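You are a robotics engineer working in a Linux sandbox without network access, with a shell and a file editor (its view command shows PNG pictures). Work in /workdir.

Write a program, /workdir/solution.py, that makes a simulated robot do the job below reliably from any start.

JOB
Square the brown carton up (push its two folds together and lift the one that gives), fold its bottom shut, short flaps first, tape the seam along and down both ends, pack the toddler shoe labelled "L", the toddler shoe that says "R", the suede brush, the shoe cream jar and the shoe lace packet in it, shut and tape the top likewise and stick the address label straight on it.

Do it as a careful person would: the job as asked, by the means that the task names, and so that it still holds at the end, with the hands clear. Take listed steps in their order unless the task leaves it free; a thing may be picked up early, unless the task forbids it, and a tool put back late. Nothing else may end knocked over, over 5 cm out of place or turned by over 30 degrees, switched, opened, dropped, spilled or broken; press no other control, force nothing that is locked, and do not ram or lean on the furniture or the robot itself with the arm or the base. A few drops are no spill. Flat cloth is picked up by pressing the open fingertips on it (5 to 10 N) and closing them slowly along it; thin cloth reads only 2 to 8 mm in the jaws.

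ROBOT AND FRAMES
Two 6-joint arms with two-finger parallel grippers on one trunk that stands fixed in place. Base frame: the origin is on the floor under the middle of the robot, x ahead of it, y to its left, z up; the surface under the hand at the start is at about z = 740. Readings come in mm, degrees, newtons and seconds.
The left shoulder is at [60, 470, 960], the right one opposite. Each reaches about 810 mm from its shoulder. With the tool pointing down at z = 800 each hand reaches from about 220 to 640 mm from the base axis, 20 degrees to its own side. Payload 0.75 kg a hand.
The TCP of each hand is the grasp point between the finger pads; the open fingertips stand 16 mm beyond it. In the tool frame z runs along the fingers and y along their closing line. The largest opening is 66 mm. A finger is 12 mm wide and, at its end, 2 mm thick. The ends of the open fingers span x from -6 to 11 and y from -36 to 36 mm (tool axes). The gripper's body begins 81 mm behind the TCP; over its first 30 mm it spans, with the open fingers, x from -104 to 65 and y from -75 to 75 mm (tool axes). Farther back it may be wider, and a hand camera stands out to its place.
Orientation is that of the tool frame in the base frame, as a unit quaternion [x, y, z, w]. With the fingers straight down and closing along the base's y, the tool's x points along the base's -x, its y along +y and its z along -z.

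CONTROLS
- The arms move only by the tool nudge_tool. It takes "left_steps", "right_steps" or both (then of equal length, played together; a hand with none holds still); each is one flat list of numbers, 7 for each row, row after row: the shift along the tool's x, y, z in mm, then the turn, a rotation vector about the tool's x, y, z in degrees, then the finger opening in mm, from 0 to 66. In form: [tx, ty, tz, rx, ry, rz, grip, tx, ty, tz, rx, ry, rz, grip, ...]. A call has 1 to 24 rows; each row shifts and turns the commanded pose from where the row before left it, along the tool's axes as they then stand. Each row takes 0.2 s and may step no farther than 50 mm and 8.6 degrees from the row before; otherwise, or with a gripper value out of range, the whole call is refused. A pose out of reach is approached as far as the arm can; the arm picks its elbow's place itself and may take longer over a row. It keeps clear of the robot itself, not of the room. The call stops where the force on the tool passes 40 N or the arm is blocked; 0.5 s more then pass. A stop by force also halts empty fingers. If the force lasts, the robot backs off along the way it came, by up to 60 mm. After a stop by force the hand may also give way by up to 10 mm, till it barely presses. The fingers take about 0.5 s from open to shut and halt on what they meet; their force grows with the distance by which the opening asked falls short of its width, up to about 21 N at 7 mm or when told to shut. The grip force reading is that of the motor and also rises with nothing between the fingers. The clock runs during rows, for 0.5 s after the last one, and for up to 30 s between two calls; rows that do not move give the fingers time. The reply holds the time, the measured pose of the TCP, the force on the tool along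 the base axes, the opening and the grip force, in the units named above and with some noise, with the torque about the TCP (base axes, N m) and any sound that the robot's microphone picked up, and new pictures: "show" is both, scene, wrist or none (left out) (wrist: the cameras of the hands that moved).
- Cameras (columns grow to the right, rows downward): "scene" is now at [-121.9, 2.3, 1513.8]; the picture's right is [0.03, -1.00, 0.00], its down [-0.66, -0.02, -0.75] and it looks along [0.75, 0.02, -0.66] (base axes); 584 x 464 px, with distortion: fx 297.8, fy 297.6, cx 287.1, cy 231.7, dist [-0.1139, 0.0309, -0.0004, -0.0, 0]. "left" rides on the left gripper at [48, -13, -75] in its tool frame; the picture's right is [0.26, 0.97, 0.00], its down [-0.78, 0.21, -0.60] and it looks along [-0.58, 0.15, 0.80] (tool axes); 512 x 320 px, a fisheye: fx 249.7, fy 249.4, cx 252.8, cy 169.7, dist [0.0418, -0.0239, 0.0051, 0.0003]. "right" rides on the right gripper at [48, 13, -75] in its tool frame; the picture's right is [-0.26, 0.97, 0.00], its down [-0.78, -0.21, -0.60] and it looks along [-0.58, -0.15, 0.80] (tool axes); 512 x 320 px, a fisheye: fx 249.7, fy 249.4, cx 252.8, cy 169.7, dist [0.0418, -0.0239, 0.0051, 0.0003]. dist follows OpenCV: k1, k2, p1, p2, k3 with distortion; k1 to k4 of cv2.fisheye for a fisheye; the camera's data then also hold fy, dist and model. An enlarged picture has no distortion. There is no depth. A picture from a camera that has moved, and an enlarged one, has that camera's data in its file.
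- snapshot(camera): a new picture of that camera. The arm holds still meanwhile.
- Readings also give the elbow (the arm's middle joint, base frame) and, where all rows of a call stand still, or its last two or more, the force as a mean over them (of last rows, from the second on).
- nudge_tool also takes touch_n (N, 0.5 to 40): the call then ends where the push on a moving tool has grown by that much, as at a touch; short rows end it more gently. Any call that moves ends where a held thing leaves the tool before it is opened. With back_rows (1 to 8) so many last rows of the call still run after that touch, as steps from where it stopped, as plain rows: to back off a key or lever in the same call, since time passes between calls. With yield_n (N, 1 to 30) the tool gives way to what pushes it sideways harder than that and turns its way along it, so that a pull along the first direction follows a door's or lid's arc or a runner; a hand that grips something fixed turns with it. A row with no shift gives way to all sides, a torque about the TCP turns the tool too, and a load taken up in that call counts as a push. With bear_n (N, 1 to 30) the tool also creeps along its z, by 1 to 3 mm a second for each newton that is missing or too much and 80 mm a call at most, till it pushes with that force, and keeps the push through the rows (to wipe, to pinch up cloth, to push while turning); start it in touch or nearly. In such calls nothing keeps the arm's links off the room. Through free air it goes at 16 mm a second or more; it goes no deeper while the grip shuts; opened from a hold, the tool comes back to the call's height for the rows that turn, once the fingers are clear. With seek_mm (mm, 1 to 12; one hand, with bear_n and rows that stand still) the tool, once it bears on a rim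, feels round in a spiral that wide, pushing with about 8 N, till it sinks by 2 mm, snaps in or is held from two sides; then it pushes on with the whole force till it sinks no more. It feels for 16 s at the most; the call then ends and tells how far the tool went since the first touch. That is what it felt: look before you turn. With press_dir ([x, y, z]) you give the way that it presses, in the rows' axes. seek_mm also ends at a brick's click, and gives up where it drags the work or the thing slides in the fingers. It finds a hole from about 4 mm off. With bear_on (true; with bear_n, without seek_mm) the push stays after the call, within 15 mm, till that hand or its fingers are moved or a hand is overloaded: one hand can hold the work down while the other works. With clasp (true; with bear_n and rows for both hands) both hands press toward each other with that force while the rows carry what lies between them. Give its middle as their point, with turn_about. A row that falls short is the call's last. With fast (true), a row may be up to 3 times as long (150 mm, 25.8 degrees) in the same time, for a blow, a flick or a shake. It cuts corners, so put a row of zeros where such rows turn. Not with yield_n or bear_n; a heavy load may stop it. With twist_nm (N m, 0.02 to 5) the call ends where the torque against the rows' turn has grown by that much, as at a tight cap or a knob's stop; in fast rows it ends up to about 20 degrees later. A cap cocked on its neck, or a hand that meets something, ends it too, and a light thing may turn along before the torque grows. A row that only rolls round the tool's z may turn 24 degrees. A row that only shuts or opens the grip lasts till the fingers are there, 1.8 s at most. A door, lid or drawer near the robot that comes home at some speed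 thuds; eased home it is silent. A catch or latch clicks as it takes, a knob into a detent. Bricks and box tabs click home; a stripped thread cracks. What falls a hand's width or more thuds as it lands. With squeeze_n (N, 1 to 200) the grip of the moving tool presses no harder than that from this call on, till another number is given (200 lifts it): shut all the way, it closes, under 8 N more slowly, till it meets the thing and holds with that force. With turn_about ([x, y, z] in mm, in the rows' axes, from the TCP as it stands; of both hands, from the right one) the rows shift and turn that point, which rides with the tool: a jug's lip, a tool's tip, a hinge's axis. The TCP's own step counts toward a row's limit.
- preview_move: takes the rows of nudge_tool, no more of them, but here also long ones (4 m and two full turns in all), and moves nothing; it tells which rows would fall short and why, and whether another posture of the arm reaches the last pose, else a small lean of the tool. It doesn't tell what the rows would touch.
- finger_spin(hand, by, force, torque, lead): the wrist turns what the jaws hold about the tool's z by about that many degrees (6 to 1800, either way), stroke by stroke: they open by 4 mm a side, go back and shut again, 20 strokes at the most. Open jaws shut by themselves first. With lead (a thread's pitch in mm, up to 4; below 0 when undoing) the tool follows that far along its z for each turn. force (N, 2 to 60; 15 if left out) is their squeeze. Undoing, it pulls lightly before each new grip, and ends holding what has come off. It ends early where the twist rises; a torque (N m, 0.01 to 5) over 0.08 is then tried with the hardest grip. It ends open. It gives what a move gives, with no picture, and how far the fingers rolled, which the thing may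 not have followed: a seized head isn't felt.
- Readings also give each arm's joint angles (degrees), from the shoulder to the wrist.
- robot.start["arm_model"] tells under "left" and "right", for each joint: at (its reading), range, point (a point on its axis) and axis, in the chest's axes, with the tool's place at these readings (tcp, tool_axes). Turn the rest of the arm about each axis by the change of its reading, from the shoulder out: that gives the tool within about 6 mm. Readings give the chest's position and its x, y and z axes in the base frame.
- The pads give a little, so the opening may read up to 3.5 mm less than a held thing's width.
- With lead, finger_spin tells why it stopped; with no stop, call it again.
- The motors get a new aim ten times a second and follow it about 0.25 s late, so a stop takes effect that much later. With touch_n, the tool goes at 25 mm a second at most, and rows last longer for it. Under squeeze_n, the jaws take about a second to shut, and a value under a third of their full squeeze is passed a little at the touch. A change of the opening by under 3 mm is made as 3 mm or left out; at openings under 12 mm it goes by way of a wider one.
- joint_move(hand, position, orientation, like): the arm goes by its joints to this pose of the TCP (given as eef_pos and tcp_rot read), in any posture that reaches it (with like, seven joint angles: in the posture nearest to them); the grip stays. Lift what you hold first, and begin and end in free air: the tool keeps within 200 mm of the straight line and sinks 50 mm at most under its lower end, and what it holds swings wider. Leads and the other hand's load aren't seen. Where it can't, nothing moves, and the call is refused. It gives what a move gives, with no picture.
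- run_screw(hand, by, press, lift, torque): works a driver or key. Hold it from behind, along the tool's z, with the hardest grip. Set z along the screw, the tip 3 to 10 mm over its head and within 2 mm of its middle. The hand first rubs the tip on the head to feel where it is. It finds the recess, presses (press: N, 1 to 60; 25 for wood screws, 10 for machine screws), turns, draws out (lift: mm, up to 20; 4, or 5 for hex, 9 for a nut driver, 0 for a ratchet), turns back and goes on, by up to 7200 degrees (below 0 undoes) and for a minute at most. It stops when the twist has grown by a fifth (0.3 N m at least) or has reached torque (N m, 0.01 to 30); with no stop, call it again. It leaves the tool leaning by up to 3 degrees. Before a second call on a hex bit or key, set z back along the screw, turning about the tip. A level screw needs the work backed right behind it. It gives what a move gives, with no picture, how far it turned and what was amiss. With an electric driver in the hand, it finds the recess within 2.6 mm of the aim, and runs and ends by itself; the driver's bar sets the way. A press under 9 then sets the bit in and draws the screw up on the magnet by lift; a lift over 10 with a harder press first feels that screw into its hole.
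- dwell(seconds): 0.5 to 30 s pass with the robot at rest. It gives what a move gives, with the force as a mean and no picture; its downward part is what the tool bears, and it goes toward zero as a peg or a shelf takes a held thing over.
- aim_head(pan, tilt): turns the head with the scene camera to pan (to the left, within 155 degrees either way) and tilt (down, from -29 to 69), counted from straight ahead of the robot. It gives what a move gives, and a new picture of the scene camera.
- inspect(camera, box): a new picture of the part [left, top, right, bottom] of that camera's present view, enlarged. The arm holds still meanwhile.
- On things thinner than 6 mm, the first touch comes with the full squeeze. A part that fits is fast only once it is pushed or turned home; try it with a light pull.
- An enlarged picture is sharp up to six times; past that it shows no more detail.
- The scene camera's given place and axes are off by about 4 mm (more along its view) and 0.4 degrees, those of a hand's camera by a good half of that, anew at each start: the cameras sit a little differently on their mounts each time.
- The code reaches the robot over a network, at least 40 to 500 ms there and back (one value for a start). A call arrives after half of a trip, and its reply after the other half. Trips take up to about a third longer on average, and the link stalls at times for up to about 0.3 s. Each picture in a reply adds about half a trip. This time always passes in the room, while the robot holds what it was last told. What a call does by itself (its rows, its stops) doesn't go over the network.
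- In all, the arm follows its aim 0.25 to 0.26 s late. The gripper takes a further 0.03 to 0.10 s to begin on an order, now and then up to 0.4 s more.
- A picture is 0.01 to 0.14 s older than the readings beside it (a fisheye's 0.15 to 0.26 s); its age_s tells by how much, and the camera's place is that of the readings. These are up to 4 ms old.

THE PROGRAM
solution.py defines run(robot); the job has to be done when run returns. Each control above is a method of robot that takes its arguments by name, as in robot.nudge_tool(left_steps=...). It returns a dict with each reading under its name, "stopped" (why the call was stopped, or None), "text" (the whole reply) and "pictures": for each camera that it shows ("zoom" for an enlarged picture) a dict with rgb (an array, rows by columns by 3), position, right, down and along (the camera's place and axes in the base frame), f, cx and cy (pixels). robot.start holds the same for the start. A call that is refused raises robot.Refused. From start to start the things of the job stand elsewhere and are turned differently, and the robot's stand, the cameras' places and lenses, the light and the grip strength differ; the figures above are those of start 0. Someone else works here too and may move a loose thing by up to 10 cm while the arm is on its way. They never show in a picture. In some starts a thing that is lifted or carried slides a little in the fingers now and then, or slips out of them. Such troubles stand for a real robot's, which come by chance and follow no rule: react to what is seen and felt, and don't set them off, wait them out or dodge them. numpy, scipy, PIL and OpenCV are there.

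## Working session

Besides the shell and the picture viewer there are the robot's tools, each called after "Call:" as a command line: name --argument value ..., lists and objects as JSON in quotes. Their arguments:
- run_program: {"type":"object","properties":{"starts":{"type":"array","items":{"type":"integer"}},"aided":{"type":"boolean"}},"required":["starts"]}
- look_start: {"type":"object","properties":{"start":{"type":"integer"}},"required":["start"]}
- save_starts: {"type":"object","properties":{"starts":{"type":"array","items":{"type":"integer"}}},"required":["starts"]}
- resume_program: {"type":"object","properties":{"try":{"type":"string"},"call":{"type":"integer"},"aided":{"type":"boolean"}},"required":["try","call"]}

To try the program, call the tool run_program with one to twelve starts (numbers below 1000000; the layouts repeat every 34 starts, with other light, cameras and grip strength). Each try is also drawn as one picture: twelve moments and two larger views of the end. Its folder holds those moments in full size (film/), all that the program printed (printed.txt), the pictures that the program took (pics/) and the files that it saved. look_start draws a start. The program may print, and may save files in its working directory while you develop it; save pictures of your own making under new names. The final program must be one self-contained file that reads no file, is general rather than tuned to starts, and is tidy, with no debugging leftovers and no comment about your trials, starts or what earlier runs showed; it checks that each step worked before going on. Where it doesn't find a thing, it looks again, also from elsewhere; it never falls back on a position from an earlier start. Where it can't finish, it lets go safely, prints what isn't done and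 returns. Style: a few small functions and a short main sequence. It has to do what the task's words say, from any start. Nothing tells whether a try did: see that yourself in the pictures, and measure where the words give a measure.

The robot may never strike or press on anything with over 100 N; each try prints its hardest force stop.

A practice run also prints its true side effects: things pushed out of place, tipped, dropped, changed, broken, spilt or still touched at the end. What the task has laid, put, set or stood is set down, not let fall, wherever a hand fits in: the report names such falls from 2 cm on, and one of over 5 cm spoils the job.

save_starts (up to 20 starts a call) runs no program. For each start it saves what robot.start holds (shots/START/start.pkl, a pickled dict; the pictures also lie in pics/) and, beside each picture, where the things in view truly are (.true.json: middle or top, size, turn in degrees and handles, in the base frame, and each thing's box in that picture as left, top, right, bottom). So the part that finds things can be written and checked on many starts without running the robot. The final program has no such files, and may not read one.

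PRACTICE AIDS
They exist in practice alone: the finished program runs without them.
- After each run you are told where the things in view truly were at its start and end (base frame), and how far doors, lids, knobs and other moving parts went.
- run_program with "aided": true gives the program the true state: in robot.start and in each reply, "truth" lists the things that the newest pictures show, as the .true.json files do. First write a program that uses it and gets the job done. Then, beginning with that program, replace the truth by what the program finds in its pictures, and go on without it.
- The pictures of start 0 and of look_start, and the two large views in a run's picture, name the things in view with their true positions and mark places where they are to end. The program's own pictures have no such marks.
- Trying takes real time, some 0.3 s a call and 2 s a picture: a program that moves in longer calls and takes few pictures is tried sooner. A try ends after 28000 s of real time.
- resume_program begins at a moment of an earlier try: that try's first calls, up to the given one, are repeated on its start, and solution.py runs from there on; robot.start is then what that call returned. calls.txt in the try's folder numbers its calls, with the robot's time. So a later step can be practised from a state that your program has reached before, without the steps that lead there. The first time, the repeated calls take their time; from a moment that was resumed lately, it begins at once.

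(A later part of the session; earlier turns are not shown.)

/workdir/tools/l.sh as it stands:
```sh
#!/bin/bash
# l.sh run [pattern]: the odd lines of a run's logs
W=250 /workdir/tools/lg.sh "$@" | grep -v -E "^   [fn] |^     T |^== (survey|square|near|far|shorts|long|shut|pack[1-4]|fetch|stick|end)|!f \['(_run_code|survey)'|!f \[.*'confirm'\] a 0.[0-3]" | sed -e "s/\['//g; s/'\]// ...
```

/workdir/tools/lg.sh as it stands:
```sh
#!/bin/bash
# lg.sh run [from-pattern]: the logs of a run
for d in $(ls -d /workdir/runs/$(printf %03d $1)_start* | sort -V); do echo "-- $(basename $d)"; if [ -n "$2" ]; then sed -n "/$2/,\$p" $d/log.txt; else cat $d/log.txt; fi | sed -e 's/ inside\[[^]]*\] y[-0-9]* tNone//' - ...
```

Call:
run_program --starts '[63,61,70,51,52,28]' --aided true

```text
start 63: the program ran to its end; ended at 483 s after 289 calls; force stops 4, the hardest at 40 N; side effects: none; picture: runs/088_start63/film.png
truly, at the start (base frame, mm): toddler shoe middle [348.0, 482.0, 762.0], turned -11.0 degrees; brown carton inside top [380.0, 196.0, 828.0], turned -85.0 degrees; toddler shoe middle [586.0, 264.0, 762.0], turned 94.0 degrees; suede brush middle [485.0, 428.0, 754.0], turned 140.0 degrees; shoe cream jar middle [406.0, 583.0, 759.0], turned 140.0 degrees; shoe lace packet middle [600.0, 451.0, 751.0], turned 154.0 degrees; address label middle [394.0, -378.0, 815.0], turned -116.0 degrees; brown carton back bottom flap middle [347.0, 23.0, 752.0], turned to 0.0 degrees (shut 90.0, open 0.0); brown carton back wall middle [440.0, 31.0, 752.0], turned to 178.0 degrees (shut 90.0, open 0.0); brown carton front bottom flap middle [331.0, 192.0, 742.0], turned to 0.0 degrees (shut 90.0, open 0.0); brown carton left bottom flap middle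 [332.0, 227.0, 749.0], turned to 0.0 degrees (shut 90.0, open 0.0); brown carton back top flap middle [534.0, 40.0, 752.0], turned to 0.0 degrees (shut 90.0, open 0.0); red tape gun middle [456.0, -154.0, 769.0], turned -1.0 degrees; brown carton left wall middle [421.0, 235.0, 749.0], turned to 2.0 degrees (shut 90.0, open 0.0); brown carton left top flap middle [511.0, 244.0, 749.0], turned to 0.0 degrees (shut 90.0, open 0.0)
truly, at the end (base frame, mm): brown carton middle [325.0, -15.0, 876.0], turned -25.0 degrees; toddler shoe middle [348.0, 482.0, 762.0], turned -11.0 degrees; brown carton inside top [362.0, 64.0, 921.0], turned -25.0 degrees; toddler shoe middle [586.0, 264.0, 762.0], turned 94.0 degrees; suede brush middle [485.0, 428.0, 754.0], turned 140.0 degrees; shoe cream jar middle [406.0, 583.0, 759.0], turned 140.0 degrees; shoe lace packet middle [600.0, 451.0, 751.0], turned 154.0 degrees; address label middle [394.0, -378.0, 815.0], turned -116.0 degrees; label feeder middle [418.0, -389.0, 777.0], turned -116.0 degrees; brown carton back bottom flap middle [390.0, 108.0, 953.0], turned to 53.3 degrees (shut 90.0, open 0.0); brown carton back wall middle [405.0, 139.0, 876.0], turned to 92.3 degrees (shut 90.0, open 0.0); brown carton left bottom flap middle [293.0, 95.0, 924.0], turned to 88.9 degrees (shut 90.0, open 0.0); brown carton left wall middle [255.0, 115.0, 876.0], turned to 87.7 degrees (shut 90.0, open 0.0); middle side bar middle [570.0, -578.0, 760.0], turned -90.0 degrees; top side bar middle [570.0, -638.0, 759.0], turned -90.0 degrees
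truly, parts that move: brown carton back bottom flap turns from 90 (shut) to 0 (open) degrees: 0 at the start, -2.5 to 90.3 on the way, 53.3 at the end; brown carton back wall turns from 90 (shut) to 0 (open) degrees: 178 at the start, 85.1 to 178 on the way, 92.3 at the end; brown carton front bottom flap turns from 90 (shut) to 0 (open) degrees: 0 at the start, -2 to 90.3 on the way, 53.2 at the end; brown carton left bottom flap turns from 90 (shut) to 0 (open) degrees: 0 at the start, 0 to 119.8 on the way, 88.9 at the end; brown carton back top flap turns from 90 (shut) to 0 (open) degrees: 0 at the start, -0.1 to 3.3 on the way, 0.8 at the end; brown carton left wall turns from 90 (shut) to 0 (open) degrees: 2 at the start, 2 to 94.9 on the way, 87.7 at the end; brown carton left top flap turns from 90 (shut) to 0 (open) degrees: 0 at the start, 0 to 0 on the way, 0 at the end; brown carton front top flap turns from 90 (shut) to 0 (open) degrees: 0 at the start, -3.7 to 2.9 on the way, 2.9 at the end

start 61: the program ran to its end; ended at 232 s after 136 calls; force stops 0; side effects: none; picture: runs/088_start61/film.png
truly, at the start (base frame, mm): brown carton middle [290.0, 147.0, 742.0], turned -79.0 degrees; toddler shoe middle [334.0, 442.0, 762.0], turned 8.0 degrees; brown carton inside top [246.0, 138.0, 828.0], turned -79.0 degrees; toddler shoe middle [390.0, 352.0, 762.0], turned 10.0 degrees; suede brush middle [433.0, 541.0, 754.0], turned -50.0 degrees; shoe cream jar middle [568.0, 262.0, 759.0], turned 17.0 degrees; shoe lace packet middle [618.0, 420.0, 751.0], turned 128.0 degrees; address label middle [556.0, -433.0, 815.0], turned -81.0 degrees; brown carton back wall middle [323.0, -20.0, 752.0], turned to 178.0 degrees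 (shut 90.0, open 0.0); brown carton back bottom flap middle [231.0, -38.0, 752.0], turned to 0.0 degrees (shut 90.0, open 0.0); brown carton back top flap middle [415.0, -1.0, 752.0], turned to 0.0 degrees (shut 90.0, open 0.0); brown carton front bottom flap middle [198.0, 129.0, 742.0], turned to 0.0 degrees (shut 90.0, open 0.0); brown carton left wall middle [283.0, 181.0, 749.0], turned to 2.0 degrees (shut 90.0, open 0.0); brown carton left bottom flap middle [195.0, 164.0, 749.0], turned to 0.0 degrees (shut 90.0, open 0.0); brown carton front top flap middle [382.0, 165.0, 742.0], turned to 0.0 degrees (shut 90.0, open 0.0); brown carton left top flap middle [371.0, 199.0, 749.0], turned to 0.0 degrees (shut 90.0, open 0.0)
truly, at the end (base frame, mm): brown carton middle [422.0, 163.0, 742.0], turned -82.0 degrees; toddler shoe middle [333.0, 443.0, 762.0], turned 9.0 degrees; brown carton inside top [377.0, 156.0, 828.0], turned -82.0 degrees; toddler shoe middle [335.0, 378.0, 762.0], turned 23.0 degrees; suede brush middle [433.0, 541.0, 754.0], turned -50.0 degrees; shoe cream jar middle [573.0, 263.0, 759.0], turned 18.0 degrees; shoe lace packet middle [618.0, 420.0, 751.0], turned 128.0 degrees; address label middle [556.0, -433.0, 815.0], turned -81.0 degrees; red tape gun middle [409.0, -248.0, 769.0], turned 7.0 degrees; label feeder middle [582.0, -429.0, 777.0], turned -81.0 degrees; middle side bar middle [570.0, -628.0, 760.0], turned -90.0 degrees
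truly, parts that move: brown carton back wall turns from 90 (shut) to 0 (open) degrees: 178 at the start, 178 to 178 on the way, 178 at the end; brown carton back bottom flap turns from 90 (shut) to 0 (open) degrees: 0 at the start, 0 to 0 on the way, 0 at the end; brown carton back top flap turns from 90 (shut) to 0 (open) degrees: 0 at the start, 0 to 0 on the way, 0 at the end; brown carton front bottom flap turns from 90 (shut) to 0 (open) degrees: 0 at the start, 0 to 0.1 on the way, 0.1 at the end; brown carton left wall turns from 90 (shut) to 0 (open) degrees: 2 at the start, 2 to 2 on the way, 2 at the end; brown carton left bottom flap turns from 90 (shut) to 0 (open) degrees: 0 at the start, 0 to 0 on the way, 0 at the end; brown carton front top flap turns from 90 (shut) to 0 (open) degrees: 0 at the start, 0 to 0.4 on the way, 0.4 at the end; brown carton left top flap turns from 90 (shut) to 0 (open) degrees: 0 at the start, 0 to 0 on the way, -0 at the end

start 70: the program ran to its end; ended at 296 s after 163 calls; force stops 3, the hardest at 40 N; side effects: none; picture: runs/088_start70/film.png
truly, at the start (base frame, mm): brown carton middle [345.0, 90.0, 742.0], turned -76.0 degrees; toddler shoe middle [372.0, 405.0, 762.0], turned -15.0 degrees; brown carton inside top [302.0, 79.0, 828.0], turned -76.0 degrees; toddler shoe middle [340.0, 291.0, 762.0], turned -21.0 degrees; suede brush middle [561.0, 193.0, 754.0], turned 132.0 degrees; shoe cream jar middle [507.0, 426.0, 759.0], turned 123.0 degrees; shoe lace packet middle [598.0, 303.0, 751.0], turned 82.0 degrees; address label middle [431.0, -477.0, 815.0], turned -77.0 degrees; brown carton back bottom flap middle [294.0, -97.0, 752.0], turned to 0.0 degrees (shut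 90.0, open 0.0); brown carton back wall middle [385.0, -76.0, 752.0], turned to 178.0 degrees (shut 90.0, open 0.0); brown carton front bottom flap middle [254.0, 68.0, 742.0], turned to 0.0 degrees (shut 90.0, open 0.0); brown carton left bottom flap middle [250.0, 103.0, 749.0], turned to 0.0 degrees (shut 90.0, open 0.0); brown carton left wall middle [337.0, 124.0, 749.0], turned to 2.0 degrees (shut 90.0, open 0.0); brown carton back top flap middle [476.0, -54.0, 752.0], turned to 0.0 degrees (shut 90.0, open 0.0); brown carton left top flap middle [425.0, 145.0, 749.0], turned to 0.0 degrees (shut 90.0, open 0.0); brown carton front top flap middle [437.0, 112.0, 742.0], turned to 0.0 degrees (shut 90.0, open 0.0)
truly, at the end (base frame, mm): brown carton middle [366.0, 226.0, 765.0], turned -84.0 degrees; toddler shoe middle [372.0, 405.0, 762.0], turned -15.0 degrees; brown carton inside top [324.0, 205.0, 850.0], turned -84.0 degrees; toddler shoe middle [315.0, 324.0, 762.0], turned -21.0 degrees; suede brush middle [571.0, 200.0, 754.0], turned 117.0 degrees; shoe cream jar middle [507.0, 426.0, 759.0], turned 123.0 degrees; shoe lace packet middle [598.0, 303.0, 751.0], turned 82.0 degrees; address label middle [431.0, -477.0, 815.0], turned -77.0 degrees; label feeder middle [456.0, -471.0, 777.0], turned -77.0 degrees; brown carton left wall middle [363.0, 258.0, 793.0], turned to 11.3 degrees (shut 90.0, open 0.0); brown carton left bottom flap middle [273.0, 249.0, 793.0], turned to 0.0 degrees (shut 90.0, open 0.0); brown carton left top flap middle [452.0, 268.0, 793.0], turned to -0.7 degrees (shut 90.0, open 0.0); brown carton front bottom flap middle [273.0, 217.0, 765.0], turned to -0.0 degrees (shut 90.0, open 0.0); red tape gun middle [474.0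, -297.0, 769.0], turned -9.0 degrees; brown carton front top flap middle [460.0, 236.0, 766.0], turned to 0.9 degrees (shut 90.0, open 0.0)
truly, parts that move: brown carton back bottom flap turns from 90 (shut) to 0 (open) degrees: 0 at the start, -0.3 to 0.7 on the way, -0.3 at the end; brown carton back wall turns from 90 (shut) to 0 (open) degrees: 178 at the start, 126.3 to 178 on the way, 168.7 at the end; brown carton front bottom flap turns from 90 (shut) to 0 (open) degrees: 0 at the start, -0.1 to 1.1 on the way, -0 at the end; brown carton left bottom flap turns from 90 (shut) to 0 (open) degrees: 0 at the start, -0.9 to 0.2 on the way, 0 at the end; brown carton left wall turns from 90 (shut) to 0 (open) degrees: 2 at the start, 2 to 53.8 on the way, 11.3 at the end; brown carton back top flap turns from 90 (shut) to 0 (open) degrees: 0 at the start, 0 to 0.5 on the way, 0.1 at the end; brown carton left top flap turns from 90 (shut) to 0 (open) degrees: 0 at the start, -0.7 to 0.4 on the way, -0.7 at the end; brown carton front top flap turns from 90 (shut) to 0 (open) degrees: 0 at the start, -0.4 to 1.2 on the way, 0.9 at the end

start 51: the program ran to its end; ended at 209 s after 133 calls; force stops 1, the hardest at 40 N; side effects: none; picture: runs/088_start51/film.png
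truly, at the start (base frame, mm): toddler shoe middle [472.0, 487.0, 762.0], turned -13.0 degrees; brown carton inside top [442.0, 161.0, 828.0], turned -83.0 degrees; toddler shoe middle [789.0, 498.0, 762.0], turned -165.0 degrees; suede brush middle [712.0, 224.0, 754.0], turned -114.0 degrees; shoe cream jar middle [647.0, 489.0, 759.0], turned 27.0 degrees; shoe lace packet middle [510.0, 348.0, 751.0], turned -4.0 degrees; address label middle [565.0, -377.0, 815.0], turned -82.0 degrees; brown carton back bottom flap middle [415.0, -13.0, 752.0], turned to 0.0 degrees (shut 90.0, open 0.0); brown carton front bottom flap middle [393.0, 155.0, 742.0], turned to 0.0 degrees (shut 90.0, open 0.0); brown carton back wall middle [508.0, -1.0, 752.0], turned to 178.0 degrees (shut 90.0, open 0.0); brown carton left bottom flap middle [393.0, 191.0, 749.0], turned to 0.0 degrees (shut 90.0, open 0.0); brown carton left wall middle [482.0, 202.0, 749.0], turned to 2.0 degrees (shut 90.0, open 0.0); brown carton back top flap middle [601.0, 10.0, 752.0], turned to 0.0 degrees (shut 90.0, open 0.0); brown carton front top flap middle [580.0, 179.0, 742.0], turned to 0.0 degrees (shut 90.0, open 0.0); brown carton left top flap middle [571.0, 213.0, 749.0], turned to 0.0 degrees (shut 90.0, open 0.0); red tape gun middle [587.0, -212.0, 769.0], turned -2.0 degrees
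truly, at the end (base frame, mm): brown carton middle [435.0, 239.0, 742.0], turned -94.0 degrees; toddler shoe middle [472.0, 487.0, 762.0], turned -13.0 degrees; brown carton inside top [390.0, 242.0, 829.0], turned -94.0 degrees; toddler shoe middle [789.0, 498.0, 762.0], turned -165.0 degrees; suede brush middle [712.0, 224.0, 754.0], turned -114.0 degrees; shoe cream jar middle [647.0, 489.0, 759.0], turned 27.0 degrees; shoe lace packet middle [491.0, 394.0, 751.0], turned 8.0 degrees; address label middle [565.0, -377.0, 815.0], turned -82.0 degrees; brown carton left bottom flap middle [347.0, 280.0, 748.0], turned to 0.9 degrees (shut 90.0, open 0.0); brown carton front bottom flap middle [341.0, 245.0, 742.0], turned to -0.6 degrees (shut 90.0, open 0.0); brown carton left wall middle [437.0, 274.0, 749.0], turned to 2.0 degrees (shut 90.0, open 0.0); label feeder middle [591.0, -373.0, 777.0], turned -82.0 degrees
truly, parts that move: brown carton back bottom flap turns from 90 (shut) to 0 (open) degrees: 0 at the start, -0.1 to 0.8 on the way, 0.8 at the end; brown carton front bottom flap turns from 90 (shut) to 0 (open) degrees: 0 at the start, -0.6 to 0 on the way, -0.6 at the end; brown carton back wall turns from 90 (shut) to 0 (open) degrees: 178 at the start, 176.3 to 178 on the way, 178 at the end; brown carton left bottom flap turns from 90 (shut) to 0 (open) degrees: 0 at the start, 0 to 0.9 on the way, 0.9 at the end; brown carton left wall turns from 90 (shut) to 0 (open) degrees: 2 at the start, 2 to 3.7 on the way, 2 at the end; brown carton back top flap turns from 90 (shut) to 0 (open) degrees: 0 at the start, -0.1 to 0.6 on the way, 0.2 at the end; brown carton front top flap turns from 90 (shut) to 0 (open) degrees: 0 at the start, 0 to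 0.8 on the way, 0.1 at the end; brown carton left top flap turns from 90 (shut) to 0 (open) degrees: 0 at the start, -0.4 to 0.1 on the way, -0.1 at the end

start 52: the program ran to its end; ended at 613 s after 333 calls; force stops 3, the hardest at 40 N; side effects: none; picture: runs/088_start52/film.png
truly, at the start (base frame, mm): toddler shoe middle [316.0, 316.0, 762.0], turned 21.0 degrees; brown carton inside top [400.0, 16.0, 828.0], turned -101.0 degrees; toddler shoe middle [344.0, 214.0, 762.0], turned -2.0 degrees; suede brush middle [655.0, 150.0, 754.0], turned 149.0 degrees; shoe cream jar middle [483.0, 209.0, 759.0], turned -144.0 degrees; shoe lace packet middle [584.0, 358.0, 751.0], turned 87.0 degrees; address label middle [444.0, -560.0, 815.0], turned -98.0 degrees; brown carton left bottom flap middle [362.0, 59.0, 749.0], turned to 0.0 degrees (shut 90.0, open 0.0); brown carton left wall middle [450.0, 41.0, 749.0], turned to 2.0 degrees (shut 90.0, open 0.0); brown carton front bottom flap middle [351.0, 25.0, 742.0], turned to 0.0 degrees (shut 90.0, open 0.0); brown carton back bottom flap middle [318.0, -141.0, 752.0], turned to 0.0 degrees (shut 90.0, open 0.0); brown carton left top flap middle [538.0, 24.0, 749.0], turned to 0.0 degrees (shut 90.0, open 0.0); brown carton back wall middle [410.0, -160.0, 752.0], turned to 178.0 degrees (shut 90.0, open 0.0); brown carton front top flap middle [535.0, -12.0, 742.0], turned to 0.0 degrees (shut 90.0, open 0.0); brown carton back top flap middle [502.0, -178.0, 752.0], turned to 0.0 degrees (shut 90.0, open 0.0)
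truly, at the end (base frame, mm): brown carton middle [326.0, -82.0, 876.0], turned -28.0 degrees; toddler shoe middle [316.0, 316.0, 762.0], turned 21.0 degrees; brown carton inside top [367.0, -6.0, 921.0], turned -28.0 degrees; toddler shoe middle [344.0, 226.0, 762.0], turned 3.0 degrees; suede brush middle [655.0, 151.0, 754.0], turned 148.0 degrees; shoe cream jar middle [493.0, 239.0, 759.0], turned -144.0 degrees; shoe lace packet middle [584.0, 358.0, 751.0], turned 87.0 degrees; address label middle [444.0, -560.0, 815.0], turned -98.0 degrees; label feeder middle [470.0, -563.0, 777.0], turned -98.0 degrees; red tape gun middle [317.0, -215.0, 767.0], turned -27.0 degrees; fan grille middle [398.0, 708.0, 752.0], turned -90.0 degrees; timer knob middle [483.0, 658.0, 750.0], turned -140.0 degrees; shoe nozzle middle [534.0, 731.0, 789.0], turned -82.0 degrees
truly, parts that move: brown carton left bottom flap turns from 90 (shut) to 0 (open) degrees: 0 at the start, -0.5 to 115.3 on the way, 90 at the end; brown carton left wall turns from 90 (shut) to 0 (open) degrees: 2 at the start, 2 to 93.7 on the way, 87.7 at the end; brown carton front bottom flap turns from 90 (shut) to 0 (open) degrees: 0 at the start, -2.2 to 90.3 on the way, 90.3 at the end; brown carton back bottom flap turns from 90 (shut) to 0 (open) degrees: 0 at the start, -2.5 to 90.3 on the way, 89.8 at the end; brown carton left top flap turns from 90 (shut) to 0 (open) degrees: 0 at the start, 0 to 0.3 on the way, 0.2 at the end; brown carton back wall turns from 90 (shut) to 0 (open) degrees: 178 at the start, 86.3 to 178 on the way, 92.3 at the end; brown carton front top flap turns from 90 (shut) to 0 (open) degrees: 0 at the start, -1.8 to 5.7 on the way, -0.5 at the end; brown carton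 back top flap turns from 90 (shut) to 0 (open) degrees: 0 at the start, -0.4 to 2.7 on the way, 1.7 at the end

start 28: the program ran to its end; ended at 1402 s after 750 calls; force stops 1, the hardest at 40 N; side effects: none; picture: runs/088_start28/film.png
truly, at the start (base frame, mm): toddler shoe middle [440.0, 502.0, 762.0], turned -11.0 degrees; brown carton inside top [427.0, 228.0, 828.0], turned -98.0 degrees; toddler shoe middle [339.0, 399.0, 762.0], turned 8.0 degrees; suede brush middle [439.0, 605.0, 754.0], turned 167.0 degrees; shoe cream jar middle [321.0, 572.0, 759.0], turned -20.0 degrees; shoe lace packet middle [555.0, 435.0, 751.0], turned 75.0 degrees; address label middle [524.0, -363.0, 815.0], turned -122.0 degrees; brown carton back bottom flap middle [355.0, 66.0, 752.0], turned to 0.0 degrees (shut 90.0, open 0.0); brown carton back wall middle [448.0, 53.0, 752.0], turned to 178.0 degrees (shut 90.0, open 0.0); brown carton left bottom flap middle [386.0, 268.0, 749.0], turned to 0.0 degrees (shut 90.0, open 0.0); brown carton front bottom flap middle [378.0, 234.0, 742.0], turned to 0.0 degrees (shut 90.0, open 0.0); brown carton left wall middle [476.0, 256.0, 749.0], turned to 2.0 degrees (shut 90.0, open 0.0); brown carton back top flap middle [541.0, 40.0, 752.0], turned to 0.0 degrees (shut 90.0, open 0.0); red tape gun middle [474.0, -173.0, 769.0], turned -8.0 degrees; brown carton left top flap middle [565.0, 244.0, 749.0], turned to 0.0 degrees (shut 90.0, open 0.0); brown carton front top flap middle [564.0, 209.0, 742.0], turned to 0.0 degrees (shut 90.0, open 0.0)
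truly, at the end (base frame, mm): brown carton middle [373.0, -72.0, 792.0], turned 154.0 degrees; suede brush middle [319.0, -18.0, 761.0], turned -29.0 degrees; shoe lace packet middle [342.0, 29.0, 758.0], turned -25.0 degrees; address label middle [408.0, -40.0, 845.0], turned -115.0 degrees; label feeder middle [546.0, -376.0, 777.0], turned -122.0 degrees
truly, parts that move: brown carton back bottom flap turns from 90 (shut) to 0 (open) degrees: 0 at the start, -2.5 to 90.3 on the way, 90 at the end; brown carton back wall turns from 90 (shut) to 0 (open) degrees: 178 at the start, 84.1 to 178 on the way, 92.3 at the end; brown carton left bottom flap turns from 90 (shut) to 0 (open) degrees: 0 at the start, 0 to 120.8 on the way, 89.7 at the end; brown carton front bottom flap turns from 90 (shut) to 0 (open) degrees: 0 at the start, -2 to 90.3 on the way, 90 at the end; brown carton left wall turns from 90 (shut) to 0 (open) degrees: 2 at the start, 2 to 95.9 on the way, 87.7 at the end; brown carton back top flap turns from 90 (shut) to 0 (open) degrees: 0 at the start, -1 to 90.3 on the way, 90.1 at the end; brown carton left top flap turns from 90 (shut) to 0 (open) degrees: 0 at the start, 0 to 120 on the way, 89.9 at the end; brown carton front top flap turns from 90 (shut) to 0 (open) degrees: 0 at the start, -3.3 to 90.4 on the way, 90.2 at the end
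```

```bash
cd /workdir; tools/l.sh 88 | cut -c1-200
```

```text
-- 088_start28
 > slide_flat (472 221 -8) (430 191 0)
 !f square_up:look_at_carton a 0.86 (437 198 -1) moved 42 err [1.1 0.1 0.4]
 #56 STOP attempt:square_up:lift_fold:move stopped in row 6 (right hand): the force on the tool passed its limit at 40 N
 !! square the carton up: stopped in row 6 (right hand): the force on the tool passed its limit at 40 N
 > slide_flat (441 256 3) (415 196 5)
 !f square_up:look_at_carton a 0.86 (416 201 5) moved 60 err [ 1.2 -0.6 0.4]
 !f confirm_flaps:confirm a 0.71 (424 214 2) moved 8 err [ 2.2 14.2 0.1] [0 0 0 0] sh -4.3
== stand 134 t 232.6
 !f confirm_flaps:confirm a 0.52 (352 28 63) moved 7 err [-0.5 1.7 1. ] [ 0 68 0 75] sh -3.0
 > carry
 !n look_closely gun (475 -172 -7) moved 21 err [1.8 1.1 1.3]
 (111, -33, 70, 7) roller [ 12.6 136.5 -37.5] blade [139.2 -10.6] axis [ 0. -0.5] tilt 68 hand [ 2.9 0.2 3.7 -3. -0.9] w 21.6 W [-2.2 -8.6] rip
 ~ [2 0 0 1] | | r(24) | | [6 0 -2 1] | | rrr | rrr | | [5 0 -3 0] | | r | | S | [5 1 -2 0]
 ~ tints 45 41
 ~ tints 25 31
 ~ tints 50 43 40 36 31 27 23 18 11 4 5 11 16
 !! tape the bottom: a part of the seam is without tape
 > carry
 (111, -33, 70, 7) roller [ 15.1 135.7 -34.3] blade [138.7 -7.5] axis [ 0. -0.6] tilt 69 hand [ 3.1 0.6 3.2 -3.5 -0.3] w 21.6 W [-3.1 -8. ] rip
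 ~ [3 -1 -1 0] | | r(24) | | [6 0 -4 1] | | rrr | rrr | | [6 0 -3 0] | | r | | S | [6 0 -3 0]
 ~ tints 43 39
 ~ tints 23 30
 ~ tints 50 44 39 36 30 26 21 14 7 3 8 13 17
== tape1 311 t 593.3
 > carry
== flip 331 t 636.3
 > pick shoe (339 400 8) -10
 > pick other shoe (443 500 -13) 0
 > pick brush (442 606 168) 0
 > pick jar (324 574 -6) 0
 > pick packet (558 436 76) 0
 in box [(' shoe', -32, -47, -23, 0), (' shoe', 36, -49, -23, 0), ('brush', -59, 73, -31, 0), ('m jar', 61, 60, -26, 0), ('acket', -7, 72, -34, 0)]
== pack5 444 t 794.5
 > carry
 > carry
 !f confirm_flaps:confirm a 0.66 (382 9 60) moved 12 err [1. 1.9 0.3] [ 0 68 0 75] sh 0.6
 !f confirm_flaps:confirm a 0.78 (383 8 60) moved 13 err [ 1. -1.7 0.5] [ 0 88 48 86] sh 1.9
 !f confirm_flaps:confirm a 0.54 (386 12 62) moved 4 err [ 0.8 -2.7 -0.2] [ 0 88 48 86] sh 1.9
 > shift_gun (470 -179 -5) (510 -183 -5)
 ~ 
 !n shift_gun gun (510 -183 -5) moved 39 err [-0.2 -1.5 0.6]
 (111, -33, 70, 7) roller [ 16.3 136.3 -33.3] blade [139.2 -6.5] axis [-0.9 -1.2] tilt 69 hand [ 0.9 0.4 0.8 -4.8 -0.8] w 21.6 W [ 2.9 -8.3] rip
 ~ [0 -6 -4 0] | | r(24) | | [4 -5 -5 1] | | rrr | rrr | | [3 -4 -6 0] | | r | | S | [3 -3 -5 0]
 ~ tints 50 50
 ~ tints 33 36
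 ~ tints 45 39 33 27 22 15 8 3 6 10 18 24 27
 !! tape the top: a part of the seam is without tape
 (111, -33, 70, 7) roller [ 8.7 135.9 -33.2] blade [138.9 -6.3] axis [-1.7 -1. ] tilt 69 hand [ 4.8 0.8 1.6 -0.6 -0.6] w 21.8 W [-0.4 -7.1] rip
 ~ [3 -1 -1 0] | | r(24) | | [7 -1 0 1] | | rrr | rrr | | [7 0 -1 0] | | r | | S | [7 0 0 0]
 ~ tints 53 51
 ~ tints 32 36
 ~ tints 42 37 31 25 18 11 5 3 8 13 20 26 28
 !! tape the top: a part of the seam is without tape
 (111, -33, 70, 7) roller [ 7.8 136.1 -33.4] blade [138.8 -6.5] axis [-0.8 -0.5] tilt 68 hand [ 4. 0.7 2.1 -1.7 -1.2] w 21.6 W [-0.7 -6.5] rip
 ~ [2 -2 0 0] | | r(24) | | [5 -1 -1 1] | | rrr | rrr | | [5 -1 -1 0] | | r | | S | [5 0 -1 0]
 ~ tints 57 55
 ~ tints 33 36
 ~ tints 39 34 29 21 14 8 3 5 11 15 22 27 29
== tape2 695 t 1303.7
== label 734 t 1372.5
 > shift_gun (504 -185 -3) (475 -172 -7)
 ~ 
 !n shift_gun gun (475 -172 -7) moved 31 err [0.6 1.9 1.3]
== home 746 t 1395.3
-- 088_start51
 !! square the carton up: the folds do not give
 #66 STOP attempt:square_up:lift_fold:move stopped in row 5 (left hand): the force on the tool passed its limit at 40 N
 !! square the carton up: stopped in row 5 (left hand): the force on the tool passed its limit at 40 N
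 > slide_flat (465 247 8) (430 187 -5)
 !! square the carton up: a place is out of reach of the right arm
 > slide_flat (465 247 8) (430 187 -5)
 !! square the carton up: a place is out of reach of the right arm
 > slide_flat (466 247 7) (430 187 -5)
 !f square_up:look_at_carton a 0.81 (433 186 -5) moved 69 err [-1.6 0.3 0.2]
 #125 STOP attempt:square_up:lift_fold:move stopped in row 8 (right hand): the arm was blocked (hand on something outside); the commanded pose is now the measured one
 !! square the carton up: stopped in row 8 (right hand): the arm was blocked (hand on something outside); the commanded pose is now the measured one
GAVE UP square
-- 088_start52
 #49 STOP attempt:square_up:lift_fold:move stopped in row 15 (right hand): the force on the tool passed its limit at 40 N
 !! square the carton up: stopped in row 15 (right hand): the force on the tool passed its limit at 40 N
 > slide_flat (472 51 -6) (400 1 0)
 !f square_up:look_at_carton a 0.90 (405 4 -1) moved 81 err [ 0. -0.2 0.4]
 #76 STOP attempt:square_up:lift_fold:move stopped in row 4 (right hand): the force on the tool passed its limit at 40 N
 !! square the carton up: stopped in row 4 (right hand): the force on the tool passed its limit at 40 N
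 > slide_flat (430 71 0) (415 11 10)
 !f square_up:look_at_carton a 0.88 (418 19 9) moved 53 err [ 0.4 -0.7 0.3]
 #104 STOP attempt:square_up:lift_fold:move stopped in row 7 (right hand): the force on the tool passed its limit at 40 N
 !! square the carton up: stopped in row 7 (right hand): the force on the tool passed its limit at 40 N
 > slide_flat (410 79 5) (415 19 15)
 !f square_up:look_at_carton a 0.88 (415 26 14) moved 52 err [-0.1 -1. 0.2]
== stand 177 t 310.4
 !f confirm_flaps:confirm a 0.52 (359 -15 62) moved 10 err [-0.7 1.4 0.7] [ 0 68 0 75] sh -3.3
 > shift_gun (411 -396 7) (426 -355 -9)
 ~ 
 !n shift_gun gun (426 -355 -9) moved 43 err [-1.9 -1.2 0.5]
 (111, -33, 70, 7) roller [ 10.4 137.1 -39.4] blade [139.8 -12.5] axis [-0. -0.8] tilt 68 hand [ 2.3 -3.5 3.1 -2.3 -0.8] w 21.7 W [-1.6 -8.4] rip
 #265 STOP attempt:tape_seam:put_gun:move stopped in row 4 (right hand): the held thing left the tool; the commanded pose is now the measured one
 ~ [2 -1 0 0] | | r(25) | | [5 0 -1 1] | | rrr | rrr | | [5 0 -2 0] | | r | | S
 !! tape the bottom: stopped in row 4 (right hand): the held thing left the tool; the commanded pose is now the measured one
 !n look_closely gun (312 -222 -43) moved 177 err 
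 !! tape the bottom: the gun is not where it was
 !n look_closely gun (315 -219 -48) moved 4 err [ 0.6 -4.7 -20.9]
 !! tape the bottom: the handle of the tape gun is not in the fingers
 !n look_closely gun (315 -219 -48) moved 0 err [ 0.4 -4.8 -20.7]
 !! tape the bottom: the handle of the tape gun is not in the fingers
 !n look_closely gun (314 -219 -47) moved 0 err [ 0.2 -5.3 -20.3]
 !! tape the bottom: the handle of the tape gun is not in the fingers
GAVE UP tape1
-- 088_start61
 > slide_flat (289 146 11) (415 156 15)
 !f square_up:look_at_carton a 0.83 (412 156 15) moved 123 err [-0.5 -0.5 -0.1]
 !! square the carton up: the folds do not give
 !! square the carton up: the folds do not give
 !! square the carton up: the folds do not give
 !! square the carton up: the folds do not give
 !! square the carton up: the folds do not give
GAVE UP square
-- 088_start63
 > slide_flat (425 202 5) (400 212 0)
 !f square_up:look_at_carton a 0.85 (405 210 0) moved 21 err [0.8 2.2 0.3]
 !! square the carton up: the folds do not give
== stand 126 t 206.8
 !f confirm_flaps:confirm a 0.54 (345 41 64) moved 6 err [2.3 3.9 0.5] [ 0 68 0 75] sh -3.2
 > carry
 !n look_closely gun (455 -151 -1) moved 19 err [-0.6 2.8 0.5]
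 #201 STOP roll:dev_roll:roll:move stopped in row 6 (right hand): the force on the tool passed its limit at 40 N
 #202 STOP roll:dev_roll:roll:move stopped in row 4 (right hand): the force on the tool passed its limit at 40 N
 #203 STOP roll:dev_roll:roll:move stopped in row 4 (right hand): the force on the tool passed its limit at 40 N
 #204 STOP roll:dev_roll:roll:move stopped in row 4 (right hand): the force on the tool passed its limit at 40 N
 !! tape the bottom: stopped in row 6 (right hand): the force on the tool passed its limit at 40 N
 #208 STOP attempt:withdraw:let_go:move stopped in row 1 (right hand): the force on the tool changed by as much as was asked; the commanded pose now lies on the row's line, as far along as t
 > carry
 !f confirm_flaps:confirm a 0.47 (360 41 68) moved 6 err [ 0.9 3. -0.1] [47 85 47 85] sh -3.3
 !! tape the bottom: the gun is not where it was
 !! tape the bottom: not to be found: gun
 !! tape the bottom: not to be found: gun
 !! tape the bottom: not to be found: gun
GAVE UP tape1
-- 088_start70
 > slide_flat (344 88 14) (400 48 5)
 !f square_up:look_at_carton a 0.89 (396 50 6) moved 64 err [-0.8 -1.1 0.3]
 !! square the carton up: the folds do not give
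 > slide_flat (397 39 7) (400 49 5)
 #85 STOP attempt:square_up:lift_fold:move stopped in row 2 (right hand): the force on the tool passed its limit at 40 N
 !! square the carton up: stopped in row 2 (right hand): the force on the tool passed its limit at 40 N
 > slide_flat (396 129 3) (385 69 0)
 !f square_up:look_at_carton a 0.87 (386 74 1) moved 55 err [-1.5 -1. 0. ]
 !! square the carton up: the folds do not give
 #128 STOP attempt:square_up:lift_fold:move stopped in row 15 (right hand): the force on the tool passed its limit at 40 N
 !! square the carton up: stopped in row 15 (right hand): the force on the tool passed its limit at 40 N
 #130 STOP dev_main:attempt:withdraw:move stopped in row 2 (right hand): the held thing left the tool; the commanded pose is now the measured one
 > slide_flat (397 134 1) (385 74 0)
 !f square_up:look_at_carton a 0.88 (387 79 0) moved 56 err [-0.9 -0.4 0.1]
 #155 STOP attempt:square_up:lift_fold:move stopped in row 4 (left hand): the force on the tool passed its limit at 40 N
 !! square the carton up: stopped in row 4 (left hand): the force on the tool passed its limit at 40 N
GAVE UP square
```

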